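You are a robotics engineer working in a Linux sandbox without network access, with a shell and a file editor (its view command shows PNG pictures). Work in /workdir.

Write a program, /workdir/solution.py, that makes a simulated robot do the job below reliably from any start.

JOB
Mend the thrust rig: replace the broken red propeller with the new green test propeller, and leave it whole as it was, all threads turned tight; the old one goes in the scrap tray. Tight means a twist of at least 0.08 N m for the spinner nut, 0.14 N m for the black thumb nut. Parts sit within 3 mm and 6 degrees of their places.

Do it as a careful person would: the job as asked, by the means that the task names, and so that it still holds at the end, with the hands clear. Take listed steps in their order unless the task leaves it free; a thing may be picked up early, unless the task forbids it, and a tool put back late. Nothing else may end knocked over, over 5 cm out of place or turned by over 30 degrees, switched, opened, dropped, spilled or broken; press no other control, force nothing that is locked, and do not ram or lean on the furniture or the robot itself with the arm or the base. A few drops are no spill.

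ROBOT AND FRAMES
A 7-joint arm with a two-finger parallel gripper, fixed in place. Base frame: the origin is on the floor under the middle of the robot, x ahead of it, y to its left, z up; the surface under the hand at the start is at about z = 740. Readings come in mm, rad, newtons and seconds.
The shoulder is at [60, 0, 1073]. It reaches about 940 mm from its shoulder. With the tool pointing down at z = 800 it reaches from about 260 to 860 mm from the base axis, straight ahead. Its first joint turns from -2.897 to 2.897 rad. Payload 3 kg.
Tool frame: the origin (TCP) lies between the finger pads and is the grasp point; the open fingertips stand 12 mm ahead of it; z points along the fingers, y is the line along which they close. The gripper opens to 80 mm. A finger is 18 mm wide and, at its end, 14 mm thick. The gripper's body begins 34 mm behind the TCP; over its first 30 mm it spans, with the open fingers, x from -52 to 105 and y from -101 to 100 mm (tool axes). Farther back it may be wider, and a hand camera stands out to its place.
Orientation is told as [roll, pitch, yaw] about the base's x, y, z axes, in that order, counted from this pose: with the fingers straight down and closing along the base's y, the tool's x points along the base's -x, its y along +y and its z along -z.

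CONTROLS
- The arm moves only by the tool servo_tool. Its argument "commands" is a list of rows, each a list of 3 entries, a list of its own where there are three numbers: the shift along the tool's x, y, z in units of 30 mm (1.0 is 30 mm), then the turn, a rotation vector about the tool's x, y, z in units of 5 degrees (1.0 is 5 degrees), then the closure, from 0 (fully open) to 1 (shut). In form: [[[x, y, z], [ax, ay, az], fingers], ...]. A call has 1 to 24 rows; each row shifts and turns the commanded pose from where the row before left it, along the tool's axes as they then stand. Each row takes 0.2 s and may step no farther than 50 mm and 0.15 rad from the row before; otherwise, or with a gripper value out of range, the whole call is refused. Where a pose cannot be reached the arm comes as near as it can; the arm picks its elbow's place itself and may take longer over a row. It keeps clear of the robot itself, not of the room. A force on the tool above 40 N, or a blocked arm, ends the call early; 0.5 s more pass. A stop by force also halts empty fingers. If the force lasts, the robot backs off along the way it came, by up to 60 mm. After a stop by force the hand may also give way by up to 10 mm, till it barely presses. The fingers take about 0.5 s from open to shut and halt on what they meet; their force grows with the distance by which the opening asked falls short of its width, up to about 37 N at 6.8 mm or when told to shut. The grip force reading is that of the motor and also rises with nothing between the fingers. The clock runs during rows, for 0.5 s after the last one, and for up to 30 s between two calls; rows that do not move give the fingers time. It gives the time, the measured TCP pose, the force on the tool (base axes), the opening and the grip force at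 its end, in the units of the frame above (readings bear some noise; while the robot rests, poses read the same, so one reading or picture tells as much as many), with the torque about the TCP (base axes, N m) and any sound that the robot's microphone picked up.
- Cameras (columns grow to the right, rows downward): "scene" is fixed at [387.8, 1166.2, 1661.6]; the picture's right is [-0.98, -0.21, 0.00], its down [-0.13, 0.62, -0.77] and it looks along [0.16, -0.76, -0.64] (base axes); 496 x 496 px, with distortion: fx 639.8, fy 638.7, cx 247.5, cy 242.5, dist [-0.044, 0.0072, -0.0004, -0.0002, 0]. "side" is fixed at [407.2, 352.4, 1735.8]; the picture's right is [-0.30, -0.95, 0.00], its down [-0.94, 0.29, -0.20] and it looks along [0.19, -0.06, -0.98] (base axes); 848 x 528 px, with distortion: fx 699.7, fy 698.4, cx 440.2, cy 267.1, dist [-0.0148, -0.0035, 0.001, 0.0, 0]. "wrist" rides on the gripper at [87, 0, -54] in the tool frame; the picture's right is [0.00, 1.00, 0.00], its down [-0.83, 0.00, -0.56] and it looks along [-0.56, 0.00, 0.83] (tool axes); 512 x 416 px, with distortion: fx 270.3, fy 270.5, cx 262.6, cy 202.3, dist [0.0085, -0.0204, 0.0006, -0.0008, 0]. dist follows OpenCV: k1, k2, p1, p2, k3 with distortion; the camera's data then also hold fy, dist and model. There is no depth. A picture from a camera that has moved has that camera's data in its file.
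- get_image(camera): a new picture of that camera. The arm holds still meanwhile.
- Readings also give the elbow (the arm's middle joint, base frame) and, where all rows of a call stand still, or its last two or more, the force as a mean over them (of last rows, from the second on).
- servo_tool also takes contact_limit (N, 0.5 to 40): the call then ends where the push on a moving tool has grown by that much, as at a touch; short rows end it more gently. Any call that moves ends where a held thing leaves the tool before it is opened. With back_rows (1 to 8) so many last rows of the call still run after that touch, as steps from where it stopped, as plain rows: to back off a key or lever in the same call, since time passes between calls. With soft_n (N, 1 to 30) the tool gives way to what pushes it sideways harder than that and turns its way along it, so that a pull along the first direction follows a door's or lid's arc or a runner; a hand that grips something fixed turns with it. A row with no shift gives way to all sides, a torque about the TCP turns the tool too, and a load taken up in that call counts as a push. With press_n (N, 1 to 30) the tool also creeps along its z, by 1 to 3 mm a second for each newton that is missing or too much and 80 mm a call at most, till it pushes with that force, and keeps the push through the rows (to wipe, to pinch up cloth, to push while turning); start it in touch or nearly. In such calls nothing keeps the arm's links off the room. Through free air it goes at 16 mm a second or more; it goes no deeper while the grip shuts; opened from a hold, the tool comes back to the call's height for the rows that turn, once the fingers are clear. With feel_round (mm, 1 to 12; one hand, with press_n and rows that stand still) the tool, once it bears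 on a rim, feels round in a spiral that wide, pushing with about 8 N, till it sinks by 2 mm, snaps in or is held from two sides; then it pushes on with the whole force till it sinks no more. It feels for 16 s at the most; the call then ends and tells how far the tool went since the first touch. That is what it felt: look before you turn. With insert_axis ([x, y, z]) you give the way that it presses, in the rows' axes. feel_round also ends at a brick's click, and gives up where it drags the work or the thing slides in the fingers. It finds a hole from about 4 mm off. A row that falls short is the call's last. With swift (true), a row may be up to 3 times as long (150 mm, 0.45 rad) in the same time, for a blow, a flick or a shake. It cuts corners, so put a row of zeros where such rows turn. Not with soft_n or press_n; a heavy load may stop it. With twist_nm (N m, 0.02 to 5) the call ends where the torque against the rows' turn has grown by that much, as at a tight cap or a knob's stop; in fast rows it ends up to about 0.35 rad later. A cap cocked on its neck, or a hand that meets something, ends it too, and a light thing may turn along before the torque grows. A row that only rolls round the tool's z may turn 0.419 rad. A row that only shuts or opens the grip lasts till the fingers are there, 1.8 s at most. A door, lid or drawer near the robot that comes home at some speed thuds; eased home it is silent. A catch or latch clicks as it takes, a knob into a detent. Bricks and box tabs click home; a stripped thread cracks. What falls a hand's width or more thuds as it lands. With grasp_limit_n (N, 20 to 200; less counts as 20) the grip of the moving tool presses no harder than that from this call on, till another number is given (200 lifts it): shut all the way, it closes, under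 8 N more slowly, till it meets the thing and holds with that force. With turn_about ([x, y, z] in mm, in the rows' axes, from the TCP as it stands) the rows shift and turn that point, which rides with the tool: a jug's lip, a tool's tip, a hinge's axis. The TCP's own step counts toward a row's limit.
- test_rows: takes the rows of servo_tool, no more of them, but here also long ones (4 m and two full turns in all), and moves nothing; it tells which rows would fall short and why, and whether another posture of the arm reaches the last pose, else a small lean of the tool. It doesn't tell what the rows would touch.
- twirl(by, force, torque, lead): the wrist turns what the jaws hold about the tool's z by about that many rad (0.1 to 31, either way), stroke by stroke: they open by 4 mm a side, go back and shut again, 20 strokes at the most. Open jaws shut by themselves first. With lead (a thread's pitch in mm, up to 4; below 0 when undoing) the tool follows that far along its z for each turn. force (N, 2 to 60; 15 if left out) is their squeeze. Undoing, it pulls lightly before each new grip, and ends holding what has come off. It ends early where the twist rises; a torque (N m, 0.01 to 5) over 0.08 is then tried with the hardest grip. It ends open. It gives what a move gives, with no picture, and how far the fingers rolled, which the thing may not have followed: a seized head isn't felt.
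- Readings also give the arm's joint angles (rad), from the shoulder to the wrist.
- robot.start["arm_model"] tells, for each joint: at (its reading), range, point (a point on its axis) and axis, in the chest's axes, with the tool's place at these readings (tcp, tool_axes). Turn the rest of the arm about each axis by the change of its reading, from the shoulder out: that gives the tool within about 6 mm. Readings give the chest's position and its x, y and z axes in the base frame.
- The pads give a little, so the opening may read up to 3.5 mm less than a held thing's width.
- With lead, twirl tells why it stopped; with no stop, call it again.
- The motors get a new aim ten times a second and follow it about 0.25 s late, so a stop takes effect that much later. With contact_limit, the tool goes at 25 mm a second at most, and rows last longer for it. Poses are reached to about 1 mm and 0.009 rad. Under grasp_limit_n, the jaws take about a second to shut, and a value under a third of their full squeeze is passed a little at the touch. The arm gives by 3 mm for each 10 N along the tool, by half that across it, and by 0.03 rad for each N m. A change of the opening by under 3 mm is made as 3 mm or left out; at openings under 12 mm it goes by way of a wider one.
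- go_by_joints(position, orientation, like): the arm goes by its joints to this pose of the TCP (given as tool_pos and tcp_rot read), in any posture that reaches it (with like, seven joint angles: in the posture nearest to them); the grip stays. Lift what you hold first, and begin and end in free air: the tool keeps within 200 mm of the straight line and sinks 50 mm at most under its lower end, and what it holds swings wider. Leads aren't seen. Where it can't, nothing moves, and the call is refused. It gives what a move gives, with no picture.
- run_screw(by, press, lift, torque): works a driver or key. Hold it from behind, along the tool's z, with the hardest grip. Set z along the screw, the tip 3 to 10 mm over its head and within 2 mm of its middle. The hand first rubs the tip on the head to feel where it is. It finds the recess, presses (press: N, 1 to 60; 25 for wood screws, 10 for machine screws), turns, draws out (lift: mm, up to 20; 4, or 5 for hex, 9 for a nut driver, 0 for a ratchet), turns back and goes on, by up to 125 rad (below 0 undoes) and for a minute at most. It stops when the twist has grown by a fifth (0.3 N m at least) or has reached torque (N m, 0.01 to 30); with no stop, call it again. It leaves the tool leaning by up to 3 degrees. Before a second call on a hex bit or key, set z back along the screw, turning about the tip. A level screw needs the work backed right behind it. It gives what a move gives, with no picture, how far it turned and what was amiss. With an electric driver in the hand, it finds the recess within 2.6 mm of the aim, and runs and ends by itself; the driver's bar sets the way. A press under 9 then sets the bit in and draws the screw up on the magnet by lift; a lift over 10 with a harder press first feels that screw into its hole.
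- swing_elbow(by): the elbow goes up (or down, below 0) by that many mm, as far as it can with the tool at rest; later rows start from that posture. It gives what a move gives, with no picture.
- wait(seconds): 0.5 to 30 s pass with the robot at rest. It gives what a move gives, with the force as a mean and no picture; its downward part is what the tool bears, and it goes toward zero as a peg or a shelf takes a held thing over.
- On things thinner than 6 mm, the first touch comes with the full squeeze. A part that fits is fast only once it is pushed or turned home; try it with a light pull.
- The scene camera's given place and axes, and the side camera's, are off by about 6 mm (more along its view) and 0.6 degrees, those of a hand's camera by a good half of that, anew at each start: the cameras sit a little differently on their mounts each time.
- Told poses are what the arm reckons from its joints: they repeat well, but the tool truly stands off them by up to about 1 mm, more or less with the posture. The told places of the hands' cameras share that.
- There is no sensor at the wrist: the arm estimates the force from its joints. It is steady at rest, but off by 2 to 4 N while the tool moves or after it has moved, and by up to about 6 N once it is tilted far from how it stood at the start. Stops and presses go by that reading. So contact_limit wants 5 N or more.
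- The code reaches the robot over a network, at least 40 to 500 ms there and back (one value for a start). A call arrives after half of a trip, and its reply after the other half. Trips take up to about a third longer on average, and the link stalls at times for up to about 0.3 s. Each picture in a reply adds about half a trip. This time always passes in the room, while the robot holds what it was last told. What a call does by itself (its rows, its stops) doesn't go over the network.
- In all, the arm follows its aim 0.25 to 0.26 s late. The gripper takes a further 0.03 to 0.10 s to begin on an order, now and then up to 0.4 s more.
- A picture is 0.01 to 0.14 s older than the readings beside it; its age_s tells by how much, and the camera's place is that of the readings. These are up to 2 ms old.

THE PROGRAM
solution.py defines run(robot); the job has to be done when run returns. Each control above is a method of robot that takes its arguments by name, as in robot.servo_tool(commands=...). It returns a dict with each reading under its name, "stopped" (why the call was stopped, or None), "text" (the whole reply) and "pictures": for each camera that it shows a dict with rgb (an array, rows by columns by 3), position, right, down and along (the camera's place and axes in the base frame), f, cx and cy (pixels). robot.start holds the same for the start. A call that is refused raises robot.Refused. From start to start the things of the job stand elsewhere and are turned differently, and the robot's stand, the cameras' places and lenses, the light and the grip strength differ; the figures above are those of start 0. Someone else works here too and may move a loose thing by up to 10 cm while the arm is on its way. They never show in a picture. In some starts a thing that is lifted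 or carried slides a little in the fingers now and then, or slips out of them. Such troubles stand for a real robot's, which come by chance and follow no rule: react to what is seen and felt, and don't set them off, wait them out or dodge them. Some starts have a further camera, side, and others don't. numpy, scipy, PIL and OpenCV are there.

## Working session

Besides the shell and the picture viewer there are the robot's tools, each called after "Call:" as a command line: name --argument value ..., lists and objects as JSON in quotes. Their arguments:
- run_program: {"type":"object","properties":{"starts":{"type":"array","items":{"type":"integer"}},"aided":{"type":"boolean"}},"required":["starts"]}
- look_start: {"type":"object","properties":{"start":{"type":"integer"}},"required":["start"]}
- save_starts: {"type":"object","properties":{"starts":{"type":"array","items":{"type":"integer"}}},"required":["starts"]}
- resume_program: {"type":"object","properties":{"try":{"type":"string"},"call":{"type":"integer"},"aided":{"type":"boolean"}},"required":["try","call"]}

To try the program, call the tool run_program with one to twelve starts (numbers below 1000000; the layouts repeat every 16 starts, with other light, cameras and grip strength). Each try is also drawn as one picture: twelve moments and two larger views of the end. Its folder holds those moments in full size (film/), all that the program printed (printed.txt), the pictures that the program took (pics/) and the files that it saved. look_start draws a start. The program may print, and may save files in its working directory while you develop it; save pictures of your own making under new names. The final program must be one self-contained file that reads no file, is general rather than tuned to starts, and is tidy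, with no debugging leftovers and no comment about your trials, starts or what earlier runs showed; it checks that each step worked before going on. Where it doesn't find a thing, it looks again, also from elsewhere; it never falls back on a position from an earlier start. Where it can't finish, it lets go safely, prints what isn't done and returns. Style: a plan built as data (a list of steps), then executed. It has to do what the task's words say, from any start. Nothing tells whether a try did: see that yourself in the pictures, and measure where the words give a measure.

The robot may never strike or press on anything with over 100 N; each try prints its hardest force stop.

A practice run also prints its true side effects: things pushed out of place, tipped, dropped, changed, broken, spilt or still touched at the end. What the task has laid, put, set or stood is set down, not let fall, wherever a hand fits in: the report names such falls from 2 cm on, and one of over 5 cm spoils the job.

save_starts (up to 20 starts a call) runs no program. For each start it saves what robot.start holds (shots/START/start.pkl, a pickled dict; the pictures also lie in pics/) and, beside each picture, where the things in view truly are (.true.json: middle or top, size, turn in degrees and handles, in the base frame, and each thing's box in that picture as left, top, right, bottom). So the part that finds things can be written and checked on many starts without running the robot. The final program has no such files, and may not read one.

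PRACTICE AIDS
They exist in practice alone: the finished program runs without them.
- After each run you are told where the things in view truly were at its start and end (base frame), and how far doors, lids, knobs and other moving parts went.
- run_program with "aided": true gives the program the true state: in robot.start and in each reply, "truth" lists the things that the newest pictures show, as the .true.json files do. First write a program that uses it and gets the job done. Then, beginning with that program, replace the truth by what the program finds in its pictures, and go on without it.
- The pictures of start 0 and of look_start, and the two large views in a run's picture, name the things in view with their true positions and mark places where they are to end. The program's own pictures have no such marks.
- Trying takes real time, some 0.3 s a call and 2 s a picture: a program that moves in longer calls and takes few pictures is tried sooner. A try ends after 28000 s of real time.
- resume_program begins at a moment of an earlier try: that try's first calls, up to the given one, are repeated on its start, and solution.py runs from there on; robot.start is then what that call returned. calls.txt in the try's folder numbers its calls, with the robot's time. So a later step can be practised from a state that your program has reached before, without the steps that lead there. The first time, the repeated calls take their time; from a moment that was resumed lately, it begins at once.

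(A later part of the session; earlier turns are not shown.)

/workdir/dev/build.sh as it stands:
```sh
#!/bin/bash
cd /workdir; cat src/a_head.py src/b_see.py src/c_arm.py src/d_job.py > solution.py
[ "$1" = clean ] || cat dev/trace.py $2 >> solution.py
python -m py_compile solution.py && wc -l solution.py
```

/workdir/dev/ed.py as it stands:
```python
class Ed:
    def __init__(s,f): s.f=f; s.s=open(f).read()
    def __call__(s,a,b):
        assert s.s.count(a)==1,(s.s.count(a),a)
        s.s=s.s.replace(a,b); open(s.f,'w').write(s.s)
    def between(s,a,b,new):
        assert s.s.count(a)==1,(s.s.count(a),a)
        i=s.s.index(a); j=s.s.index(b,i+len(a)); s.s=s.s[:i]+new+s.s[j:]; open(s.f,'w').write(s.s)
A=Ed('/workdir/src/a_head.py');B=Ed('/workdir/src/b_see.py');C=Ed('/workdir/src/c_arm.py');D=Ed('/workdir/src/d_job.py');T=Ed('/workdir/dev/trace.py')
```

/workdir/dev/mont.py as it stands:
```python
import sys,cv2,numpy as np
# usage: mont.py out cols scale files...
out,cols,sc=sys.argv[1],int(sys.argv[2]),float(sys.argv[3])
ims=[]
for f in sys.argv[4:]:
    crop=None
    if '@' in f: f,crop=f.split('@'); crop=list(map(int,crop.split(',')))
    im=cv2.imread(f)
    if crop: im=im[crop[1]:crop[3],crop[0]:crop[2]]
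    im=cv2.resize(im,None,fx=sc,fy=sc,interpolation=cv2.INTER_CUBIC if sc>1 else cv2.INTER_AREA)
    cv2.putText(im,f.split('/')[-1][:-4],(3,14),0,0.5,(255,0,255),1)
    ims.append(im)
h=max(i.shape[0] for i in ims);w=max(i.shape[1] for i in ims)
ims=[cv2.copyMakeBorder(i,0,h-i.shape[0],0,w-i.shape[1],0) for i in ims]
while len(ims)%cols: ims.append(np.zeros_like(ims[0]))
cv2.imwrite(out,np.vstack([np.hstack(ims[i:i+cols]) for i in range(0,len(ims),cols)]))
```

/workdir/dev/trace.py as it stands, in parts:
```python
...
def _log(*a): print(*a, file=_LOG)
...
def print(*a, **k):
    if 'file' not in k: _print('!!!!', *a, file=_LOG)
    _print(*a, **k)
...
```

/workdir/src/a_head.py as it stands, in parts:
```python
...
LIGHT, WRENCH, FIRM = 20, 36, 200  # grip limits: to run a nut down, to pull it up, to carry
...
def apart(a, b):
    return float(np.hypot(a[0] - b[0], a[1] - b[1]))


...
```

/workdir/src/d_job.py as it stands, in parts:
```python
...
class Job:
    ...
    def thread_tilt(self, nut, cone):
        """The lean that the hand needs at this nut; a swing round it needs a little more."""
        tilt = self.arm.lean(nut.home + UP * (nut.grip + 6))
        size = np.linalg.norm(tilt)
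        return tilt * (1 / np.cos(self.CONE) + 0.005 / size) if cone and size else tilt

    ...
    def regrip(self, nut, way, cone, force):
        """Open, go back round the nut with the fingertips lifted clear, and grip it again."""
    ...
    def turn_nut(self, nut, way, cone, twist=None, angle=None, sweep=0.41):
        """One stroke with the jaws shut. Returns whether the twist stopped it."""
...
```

```bash
cd /workdir; grep -n "free_spot\|^####" runs/044_start2058/log.txt | cut -c1-110 | head -24; sed -n 38,46p runs/044_start2058/log.txt | cut -c1-200; sed -n 650,670p runs/044_start2058/log.txt | cut -c1-210; grep -n "set_aside" runs/044_start2058/log.txt | grep " v0" | cut -c1-170 | head -4; R=runs/044_start2058; python dev/mont.py view/m.png 3 1.0 $R/v085.png $R/v086.png $R/v087.png
```

```text
2:#### find the rig t=0
9:#### measure the rig t=6
32:#### survey the bench t=37
50:            = free_spot [ 19.94 634.29 739.9 ]
51:            = free_spot [211.94 442.29 739.9 ]
52:            = free_spot [107.94 470.29 739.9 ]
53:            = free_spot [139.94 382.29 739.9 ]
54:#### look over the whole rig t=62
60:#### take off the near thumb nut t=70
136:#### take off the far thumb nut t=206
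214:#### take off the guard t=346
244:#### note how the blades stand t=396
253:#### look over the open rig t=405
262:#### take off the spinner nut t=418
337:#### put the red propeller in the scrap tray t=559
373:#### put the green propeller on the shaft t=615
421:#### look over the rig with its new propeller t=682
427:#### screw the spinner nut on tight t=689
603:#### put the guard on its posts t=963
642:#### look over the rig with its guard t=1022
648:#### screw the near thumb nut on tight t=1030
833:#### screw the far thumb nut on tight t=1309
1008:#### check the guard t=1576
1013:#### take the hand clear t=1581
            = find_propeller Sighting(place=([334.22, 397.02, 762.9 ]), yaw=1.9243979953220658, score=(1.0), length=(123.03201029402837), width=(16.379694402214533))
  28   48.5 travel<look_at<confirm  [318.1 374.3 930.1] y0.97 [0.1 0.2] F [0.  2.7 0.1] Tz -0.14 op 79.8 g 0.0 q1.2,-0.0,-0.2,-0.0 
  29   48.5 v011 look<look_at<confirm wrist [('green tes', [334, 398, 762], -70, 0), ('p peg', [334, 398, 753], -70, 0)]
            = find_propeller Sighting(place=([335.5, 391.6, 762.9]), yaw=1.930242383331998, score=(1.0), length=(126.49831970666469), width=(18.705326948045496))
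  30   48.5 v012 look<hints<search side [('green tes', [334, 398, 762], -70, 0), ('p peg', [334, 398, 753], -70, 0)]
            = find_tray Sighting(place=([566.61, 476.96, 761.9 ]), yaw=2.3736477827122884, score=0.9661846160888672, length=0.0, width=0.0)
  31   56.7 travel<look_at<confirm  [546.7 458.1 928.7] y0.76 [-0.4  0.1] F [ 0.1  0.2 -1.1] Tz -0.09 op 79.8 g 0.0 q1.0,0.5,-0.3,0.2 
  32   58.4 square_elbow<travel<look_at  [547.  458.8 979.1] y0.76 [-0.4  0.1] F [1.7 1.8 0.7] Tz -0.12 op 79.8 g 0.1 q1.0,0.5,-0.3,0.2 
  33   59.9 square_elbow<travel<look_at  [547.3 459.  979.4] y0.76 [-0.4  0. ] F [-1.7 -0.2  1.1] Tz -0.08 op 79.8 g 0.0 q0.8,0.5,-0.0,0.0 
 519 1032.8 v084 look<look_at<confirm wrist [('black thu', [213, 443, 746], -138, 0)]
            = find_nuts [Sighting(place=([213.01, 442.25, 747.9 ]), yaw=1.4410651262100853, score=(1.0), length=(19.422491596084352), width=(18.797325637664652))]
 520 1036.3 travel<look_at<come_close  [223.8 438.6 904.8] y2.80 [-0.2 -0.1] F [0.5 0.1 0.9] Tz -0.02 op 79.8 g 0.1 q1.4,0.1,-0.2,0.0 
 521 1041.0 creep<travel<look_at conta=12 [223.3 438.9 815.3] y2.80 [-0.2 -0.1] F [1.  1.3 2.3] Tz -0.05 op 79.8 g 0.1 q1.4,0.3,-0.1,0.1 
 522 1041.0 v085 look<look_at<come_close wrist [('black thu', [273, 405, 746], -144, 0)]
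            = find_nuts [Sighting(place=([271.27, 404.05, 747.9 ]), yaw=1.5452758319556643, score=(1.0), length=(19.595721110782293), width=(15.186498482920733))]
 523 1043.8 rise<travel<look_at  [222.6 438.8 905.3] y2.80 [-0.2 -0.1] F [0.6 0.7 0.1] Tz 0.03 op 79.8 g 0.1 q1.4,0.0,-0.1,0.0 
 524 1045.6 travel<look_at<come_close  [281.8 399.9 904.9] y2.80 [-0.1  0. ] F [-1.   1.5  1. ] Tz -0.08 op 79.8 g 0.0 q1.3,0.0,-0.2,0.0 
 525 1050.2 creep<travel<look_at conta=12 [282.1 400.3 814.7] y2.80 [-0.1  0. ] F [0.7 2.2 1.3] Tz -0.11 op 79.8 g 0.0 q1.3,0.3,-0.2,0.1 
 526 1050.2 v086 look<look_at<come_close wrist [('black thu', [273, 405, 746], -144, 0), ('p peg', [334, 398, 753], -70, 0)]
            = find_nuts [Sighting(place=([274.32, 404.32, 747.9 ]), yaw=2.8177365332094366, score=(1.0), length=(26.87930052786666), width=(19.610073059702426))]
 527 1052.6 centre_nut<start_thread<screw_on  [274.9 404.9 771.5] y2.80 [-0.2 -0.1] F [-1.   1.3  1.5] Tz -0.03 op 43.9 g 0.1 q1.2,0.4,-0.1,0.2 
 528 1054.4 creep<centre_nut<start_thread conta=12 [274.4 404.7 753.4] y2.80 [-0.1  0. ] F [0.9 1.6 1.3] Tz -0.03 op 43.9 g 0.1 q1.2,0.5,-0.1,0.2 
 529 1056.7 grip<shut_on<centre_nut grasp=20 [274.4 404.7 753.5] y2.80 [-0.1  0. ] F [0.8 1.5 1.3] Tz -0.02 op 20.4 g 19.9 q1.2,0.5,-0.1,0.2 
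 530 1058.9 centre_nut<start_thread<screw_on  [274.3 404.4 753. ] y1.22 [-0.  -0.1] F [0.5 0.5 1.5] Tz -0.20 op 36.3 g 0.1 q1.6,0.5,-0.4,0.7 
 531 1060.7 grip<shut_on<centre_nut grasp=20 [274.4 404.3 753. ] y1.23 [-0.  -0.1] F [0.5 0.5 1.5] Tz -0.22 op 19.5 g 19.9 q1.6,0.5,-0.4,0.7 
 532 1062.0 grip<shut_on<centre_nut grasp=200 [274.4 404.3 753. ] y1.23 [-0.  -0.1] F [0.4 0.5 1.5] Tz -0.22 op 19.3 g 40.0 q1.6,0.5,-0.4,0.7 
 533 1062.0 v087 look<centre_nut<start_thread wrist [('black thu', [275, 405, 746], -145, 0), ('p peg', [346, 382, 753], -58, 0)]
 534 1064.0 lift<centre_nut<start_thread conta=11 [274.8 404.6 761.5] y1.23 [-0.  -0.1] F [2.4 0.3 0. ] Tz -0.10 op 19.3 g 39.6 q1.6,0.5,-0.4,0.7 
 535 1064.0 v088 look<centre_nut<start_thread wrist [('black thu', [275, 405, 755], -145, 0), ('p peg', [346, 382, 753], -58, 0)]
 536 1070.2 carry<start_thread<screw_on  [349.2 548.4 867.1] y1.49 [0.1 0.2] F [ 1.7 -0.5 -0.4] Tz -0.09 op 19.3 g 39.8 q1.6,0.6,-0.5,0.4 
132:  98  201.5 v020 look<set_aside<take_off wrist [('black thu', [213, 443, 746], -138, 0)]
135: 101  205.6 v021 look<set_aside<take_off wrist [('black thu', [213, 443, 746], -138, 0)]
210: 161  341.6 v026 look<set_aside<take_off wrist [('black thu', [109, 469, 746], -131, 0)]
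213: 164  345.8 v027 look<set_aside<take_off wrist [('black thu', [109, 469, 746], -131, 0)]
```

View /workdir/view/m.png

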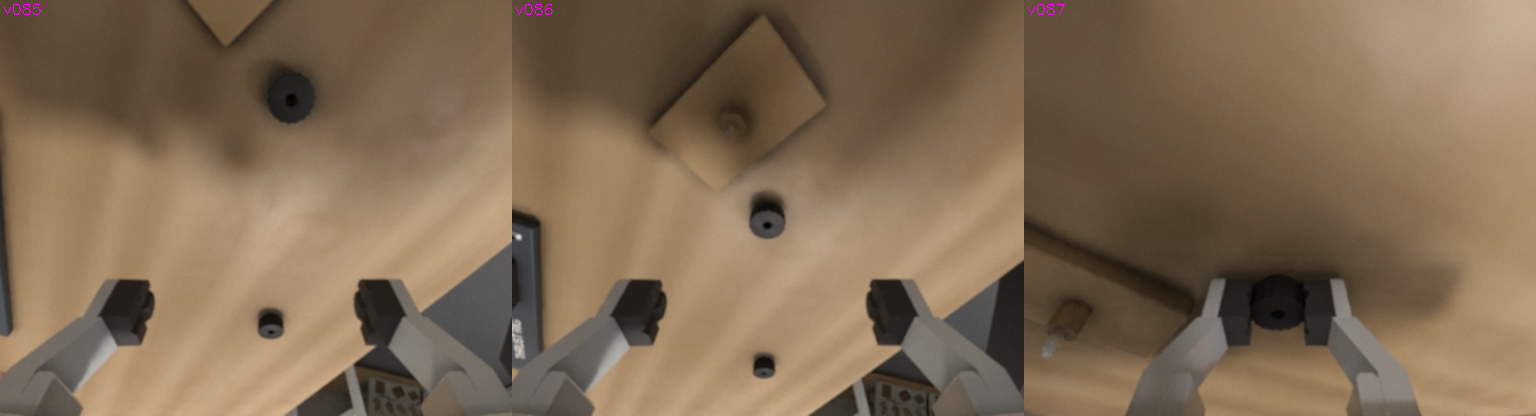

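```bash
cd /workdir; python - <<'E'
exec(open('dev/ed.py').read())
D('''            if seen is None:
                break
            if apart(seen.place, last.place) < 7:''','''            if seen is None or apart(seen.place, part.place) > 15:
                break
            if apart(seen.place, last.place) < 7:''')
E
cat > dev/x10.py <<'E'

_tighten9 = Job.tighten
def _probe(self, nut):
    _tighten9(self, nut)
    arm = self.arm
    cone = self.thread_tilt(nut, cone=False).any()
    def true_yaw():
        T = [t for t in arm.robot.get_image(camera='wrist').get('truth') or [] if 'nut' in t['name'] and 'centre' in t and apart(t['centre'], nut.home) < 8]
        return T[0]['yaw'] if T else np.nan
    first, rows = true_yaw(), []
    for k, X in enumerate((0.14, 0.22, 0.14, 0.22, 0.14, 0.30)):
        self.regrip(nut, -1, cone, FIRM)
        self.turn_nut(nut, -1, cone, angle=0.55 if k else 0.85, sweep=0.1)
        loose = true_yaw()
        self.regrip(nut, 1, cone, FIRM)
        stopped = self.turn_nut(nut, 1, cone, twist=X, angle=0.9, sweep=0.04)
        rows.append((X, loose, stopped, true_yaw()))
    grip = arm.now['gripper_force']
    nut.rise = 0.0
    _tighten9(self, nut)
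    _log('PROBE', repr(dict(nut=nut.name, cone=bool(cone), grip=grip, yaw0=first, again=true_yaw(), rows=rows)))
Job.tighten = _probe
E
dev/build.sh dev dev/x10.py
```

```text
1935 solution.py
```

Call:
run_program --starts '[2042,2058,2050,2021,307,311]' --aided true

```text
start 2042: the program ran to its end; ended at 2216 s after 1040 calls; force stops 0; side effects: none; picture: runs/045_start2042/film.png
truly, at the start (base frame, mm): green test propeller middle [334.0, 398.0, 762.0], turned -70.0 degrees; propeller guard middle [292.0, 663.0, 850.0], turned -45.0 degrees; spinner nut middle [292.0, 663.0, 826.0], turned -45.0 degrees; black thumb nut middle [350.0, 605.0, 850.0], turned -45.0 degrees; black thumb nut middle [234.0, 721.0, 850.0], turned -45.0 degrees; broken red propeller middle [294.0, 674.0, 811.0], turned -100.0 degrees; scrap tray top [566.0, 481.0, 744.0], turned -45.0 degrees
truly, at the end (base frame, mm): green test propeller middle [292.0, 663.0, 811.0], turned -99.0 degrees; propeller guard middle [293.0, 663.0, 850.0], turned -45.0 degrees; spinner nut middle [292.0, 663.0, 826.0], turned -105.0 degrees; black thumb nut middle [350.0, 605.0, 850.0], turned -158.0 degrees; black thumb nut middle [234.0, 721.0, 850.0], turned -115.0 degrees; broken red propeller middle [553.0, 482.0, 748.0], turned -45.0 degrees; scrap tray top [566.0, 481.0, 744.0], turned -45.0 degrees; propeller peg middle [334.0, 398.0, 753.0], turned -70.0 degrees
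put the guard on its posts: the jaws did not get the guard
The rig is mended.

start 2058: the program ran to its end; ended at 1962 s after 961 calls; force stops 0; side effects: none; picture: runs/045_start2058/film.png
truly, at the start (base frame, mm): green test propeller middle [334.0, 398.0, 762.0], turned -70.0 degrees; propeller guard middle [292.0, 663.0, 850.0], turned -45.0 degrees; spinner nut middle [292.0, 663.0, 826.0], turned -45.0 degrees; black thumb nut middle [350.0, 605.0, 850.0], turned -45.0 degrees; black thumb nut middle [234.0, 721.0, 850.0], turned -45.0 degrees; broken red propeller middle [294.0, 674.0, 811.0], turned -100.0 degrees; scrap tray top [566.0, 481.0, 744.0], turned -45.0 degrees; propeller peg middle [334.0, 398.0, 753.0], turned -70.0 degrees
truly, at the end (base frame, mm): green test propeller middle [292.0, 662.0, 811.0], turned -100.0 degrees; propeller guard middle [292.0, 663.0, 850.0], turned -45.0 degrees; spinner nut middle [292.0, 663.0, 826.0], turned -103.0 degrees; black thumb nut middle [350.0, 605.0, 850.0], turned -156.0 degrees; black thumb nut middle [234.0, 721.0, 850.0], turned -104.0 degrees; broken red propeller middle [567.0, 468.0, 748.0], turned 135.0 degrees; scrap tray top [566.0, 481.0, 744.0], turned -45.0 degrees; propeller peg middle [334.0, 398.0, 753.0], turned -70.0 degrees
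The rig is mended.

start 2050: the program ran to its end; ended at 1765 s after 941 calls; force stops 0; side effects: none; picture: runs/045_start2050/film.png
truly, at the start (base frame, mm): green test propeller middle [630.0, 231.0, 762.0], turned -81.0 degrees; propeller guard middle [725.0, 412.0, 850.0], turned -90.0 degrees; spinner nut middle [725.0, 412.0, 826.0], turned -90.0 degrees; black thumb nut middle [725.0, 330.0, 850.0], turned -90.0 degrees; black thumb nut middle [725.0, 494.0, 850.0], turned -90.0 degrees; broken red propeller middle [734.0, 418.0, 811.0], turned -145.0 degrees; scrap tray top [790.0, 90.0, 744.0], turned -90.0 degrees; propeller peg middle [630.0, 231.0, 753.0], turned -81.0 degrees
truly, at the end (base frame, mm): green test propeller middle [725.0, 412.0, 811.0], turned -144.0 degrees; propeller guard middle [725.0, 412.0, 850.0], turned -90.0 degrees; spinner nut middle [725.0, 412.0, 826.0], turned -167.0 degrees; black thumb nut middle [725.0, 330.0, 850.0], turned 167.0 degrees; black thumb nut middle [725.0, 494.0, 850.0], turned -56.0 degrees; broken red propeller middle [783.0, 78.0, 748.0], turned 92.0 degrees; scrap tray top [790.0, 90.0, 744.0], turned -90.0 degrees; propeller peg middle [630.0, 231.0, 753.0], turned -81.0 degrees
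The rig is mended.

start 2021: the program ran to its end; ended at 1639 s after 952 calls; force stops 0; side effects: none; picture: runs/045_start2021/film.png
truly, at the start (base frame, mm): green test propeller middle [650.0, 120.0, 762.0], turned -92.0 degrees; propeller guard middle [725.0, 412.0, 850.0], turned -90.0 degrees; spinner nut middle [725.0, 412.0, 826.0], turned -90.0 degrees; black thumb nut middle [725.0, 330.0, 850.0], turned -90.0 degrees; black thumb nut middle [725.0, 494.0, 850.0], turned -90.0 degrees; broken red propeller middle [734.0, 418.0, 811.0], turned -145.0 degrees; scrap tray top [790.0, 90.0, 744.0], turned -90.0 degrees
truly, at the end (base frame, mm): green test propeller middle [725.0, 412.0, 811.0], turned -144.0 degrees; propeller guard middle [725.0, 412.0, 850.0], turned -90.0 degrees; spinner nut middle [725.0, 412.0, 826.0], turned -131.0 degrees; black thumb nut middle [725.0, 330.0, 850.0], turned -135.0 degrees; black thumb nut middle [725.0, 494.0, 850.0], turned -33.0 degrees; broken red propeller middle [779.0, 78.0, 748.0], turned 87.0 degrees; scrap tray top [790.0, 90.0, 744.0], turned -90.0 degrees; propeller peg middle [650.0, 120.0, 753.0], turned -92.0 degrees
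The rig is mended.

start 307: the program ran to its end; ended at 1647 s after 938 calls; force stops 0; side effects: none; picture: runs/045_start307/film.png
truly, at the start (base frame, mm): green test propeller middle [508.0, 259.0, 762.0], turned -116.0 degrees; propeller guard middle [675.0, 462.0, 850.0], turned -90.0 degrees; spinner nut middle [675.0, 462.0, 826.0], turned -90.0 degrees; black thumb nut middle [675.0, 380.0, 850.0], turned -90.0 degrees; black thumb nut middle [675.0, 544.0, 850.0], turned -90.0 degrees; broken red propeller middle [684.0, 468.0, 811.0], turned -145.0 degrees; scrap tray top [740.0, 140.0, 744.0], turned -90.0 degrees
truly, at the end (base frame, mm): green test propeller middle [675.0, 462.0, 811.0], turned -145.0 degrees; propeller guard middle [675.0, 462.0, 850.0], turned -90.0 degrees; spinner nut middle [675.0, 462.0, 826.0], turned 162.0 degrees; black thumb nut middle [675.0, 380.0, 850.0], turned 180.0 degrees; black thumb nut middle [675.0, 544.0, 850.0], turned -52.0 degrees; broken red propeller middle [730.0, 152.0, 748.0], turned -92.0 degrees; scrap tray top [740.0, 140.0, 744.0], turned -90.0 degrees; propeller peg middle [508.0, 259.0, 753.0], turned -116.0 degrees; scrap tray middle [740.0, 140.0, 755.0], turned -90.0 degrees
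The rig is mended.

start 311: the program ran to its end; ended at 1907 s after 1006 calls; force stops 0; side effects: none; picture: runs/045_start311/film.png
truly, at the start (base frame, mm): green test propeller middle [595.0, 191.0, 762.0], turned -122.0 degrees; propeller guard middle [675.0, 462.0, 850.0], turned -90.0 degrees; spinner nut middle [675.0, 462.0, 826.0], turned -90.0 degrees; black thumb nut middle [675.0, 380.0, 850.0], turned -90.0 degrees; black thumb nut middle [675.0, 544.0, 850.0], turned -90.0 degrees; broken red propeller middle [684.0, 468.0, 811.0], turned -145.0 degrees; scrap tray top [729.0, 216.0, 744.0], turned -102.0 degrees
truly, at the end (base frame, mm): green test propeller middle [675.0, 462.0, 811.0], turned -144.0 degrees; propeller guard middle [676.0, 462.0, 850.0], turned -90.0 degrees; spinner nut middle [675.0, 462.0, 826.0], turned -117.0 degrees; black thumb nut middle [675.0, 380.0, 850.0], turned 155.0 degrees; black thumb nut middle [675.0, 544.0, 850.0], turned -52.0 degrees; broken red propeller middle [723.0, 231.0, 748.0], turned -101.0 degrees; scrap tray top [729.0, 216.0, 744.0], turned -102.0 degrees; propeller peg middle [595.0, 191.0, 753.0], turned -122.0 degrees; scrap tray middle [729.0, 216.0, 755.0], turned -102.0 degrees
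screw the near thumb nut on tight: the jaws did not get the near thumb nut
The rig is mended.
```

```bash
cd /workdir; dev/build.sh clean; cat > dev/t21.py <<'E'
import glob,sys
nan=float('nan')
for f in sorted(glob.glob('runs/%s_*/log.txt'%sys.argv[1])):
    for l in open(f):
        if l.startswith('PROBE'):
            d=eval(l[6:]); r=lambda y:(d['yaw0']-y+180)%360-180
            print(f[14:-8].ljust(5),d['nut'][:7].ljust(7),'cone' if d['cone'] else '    ','g%.0f'%d['grip'],'|',
                  ' '.join('%.2f:%.0f>%.0f%s'%(X,r(a),r(b),'' if s else '(no stop)') for X,a,s,b in d['rows']),'| again %.0f'%r(d['again']))
E
python dev/t21.py $(ls runs | tail -1 | cut -c1-3)
```

```text
1846 solution.py
2021  spinner      g39 | 0.14:-36>-24 0.22:-55>-39 0.14:-71>-19(no stop) 0.22:-51>-6(no stop) 0.14:-38>1 0.30:-19>1(no stop) | again 0
2021  near th      g39 | 0.14:-34>-28 0.22:-59>-37 0.14:-68>-27 0.22:-58>-19(no stop) 0.14:-51>-43 0.30:-74>-24(no stop) | again -5
2021  far thu cone g39 | 0.14:-49>-29 0.22:-61>-19 0.14:-51>-35 0.22:-67>-22 0.14:-54>-41 0.30:-72>-21(no stop) | again 3
2042  spinner      g47 | 0.14:-48>-34 0.22:-67>-16(no stop) 0.14:-46>-34 0.22:-66>-15(no stop) 0.14:-34>0 0.30:-31>0(no stop) | again 0
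2042  near th      g47 | 0.14:-48>-31 0.22:-63>-48 0.14:-79>-69 0.22:-101>-48(no stop) 0.14:-79>-28(no stop) 0.30:-60>-10(no stop) | again -1
2042  far thu      g47 | 0.14:-49>-18 0.22:-45>-10(no stop) 0.14:-41>-29 0.22:-60>-28 0.14:-60>-50 0.30:-81>-30(no stop) | again 2
2050  spinner      g42 | 0.14:-48>-35 0.22:-66>-14(no stop) 0.14:-47>-30 0.22:-58>-14 0.14:-46>-11 0.30:-44>-4(no stop) | again 1
2050  near th      g42 | 0.14:-48>-37 0.22:-69>-38 0.14:-70>-19 0.22:-45>-10(no stop) 0.14:-41>-38 0.30:-70>-18(no stop) | again -4
2050  far thu cone g42 | 0.14:-32>-30 0.22:-61>-18(no stop) 0.14:-50>-32 0.22:-63>-18(no stop) 0.14:-50>-33 0.30:-64>-20 | again 11
2058  spinner      g40 | 0.14:-46>0 0.22:-29>-1 0.14:-30>-5 0.22:-30>0 0.14:-30>0 0.30:-30>0(no stop) | again 0
2058  near th      g40 | 0.14:-49>-31 0.22:-62>-23 0.14:-54>-20 0.22:-44>-22 0.14:-53>-34 0.30:-65>-14(no stop) | again -4
2058  far thu      g40 | 0.14:-21>-21 0.22:-52>-27 0.14:-58>-44 0.22:-76>-25(no stop) 0.14:-56>-40 0.30:-73>-21 | again -8
307   spinner      g44 | 0.14:-49>-13 0.22:-44>0(no stop) 0.14:-31>-24 0.22:-56>-5(no stop) 0.14:-36>0 0.30:-31>0 | again -1
307   near th      g44 | 0.14:-40>-34 0.22:-64>-13(no stop) 0.14:-45>-3 0.22:-23>-22 0.14:-54>-49 0.30:-80>-28(no stop) | again 7
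307   far thu cone g44 | 0.14:-33>-31 0.22:-62>-18(no stop) 0.14:-49>-39 0.22:-70>-29 0.14:-59>-40 0.30:-72>-21 | again 11
311   spinner      g40 | 0.14:-49>-8(no stop) 0.22:-40>-2(no stop) 0.14:-33>-16 0.22:-47>-8(no stop) 0.14:-41>-7 0.30:-40>-3(no stop) | again 1
311   near th      g40 | 0.14:-39>-36 0.22:-67>-21 0.14:-53>-50 0.22:-82>-30(no stop) 0.14:-61>-53 0.30:-85>-32(no stop) | again -4
311   far thu cone g40 | 0.14:-33>-20 0.22:-52>-20 0.14:-52>-12 0.22:-44>-18 0.14:-50>-39 0.30:-70>-19(no stop) | again 11
```

```bash
cd /workdir; python - <<'E'
import glob,re,numpy as np
G={}
for f in glob.glob('runs/0[234][0-9]_*/log.txt'):
    g=[float(m) for m in re.findall(r'grasp=200 .* op (?:19|20)\.\d g ([\d.]+)',open(f).read())]
    if g: G[f.split('start')[1].split('/')[0]]=round(float(np.median(g)),1)
o=sorted(G.items(),key=lambda kv:kv[1]); print(len(o),o[:6],o[-6:])
E
grep -rh "twist" runs/00[0-9]*/printed.txt runs/01[0-2]*/printed.txt 2>/dev/null | cut -c1-260 | sort | uniq | head -12; grep -n "twirl" dev/ops.py dev/e*.py | cut -c1-200 | head -8
```

```text
66 [('37', 34.8), ('40', 34.9), ('2038', 34.9), ('6', 35.0), ('13', 35.8), ('44', 35.9)] [('21', 47.1), ('2042', 47.1), ('2074', 47.2), ('22', 47.7), ('1', 48.0), ('16', 49.0)]
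dev/e2.py:9:        r=a.call('twirl',by=-6.28,lead=-0.8,force=15)
dev/e8.py:9:    a.call('twirl',by=31,lead=0.8,force=15,torque=0.2)
dev/e8.py:11:    a.call('twirl',by=31,lead=0.8,force=15,torque=0.2)
dev/e8.py:14:        a.call('twirl',by=1.5,lead=0.8,force=30,torque=tq)
dev/e9.py:49:        a.call('twirl',by=1.5,lead=0.8,force=30,torque=tq); a.sync(); a.cl=1-a.last['opening']/80
```

```bash
cd /workdir; ls; wc -l src/*.py solution.py; cat dev/build.sh
```

```text
__pycache__
dev
keep
pics
runs
shots
solution.py
src
start0
view
   102 src/a_head.py
   383 src/b_see.py
   235 src/c_arm.py
  1126 src/d_job.py
  1846 solution.py
  3692 total
#!/bin/bash
cd /workdir; cat src/a_head.py src/b_see.py src/c_arm.py src/d_job.py > solution.py
[ "$1" = clean ] || cat dev/trace.py $2 >> solution.py
python -m py_compile solution.py && wc -l solution.py
```

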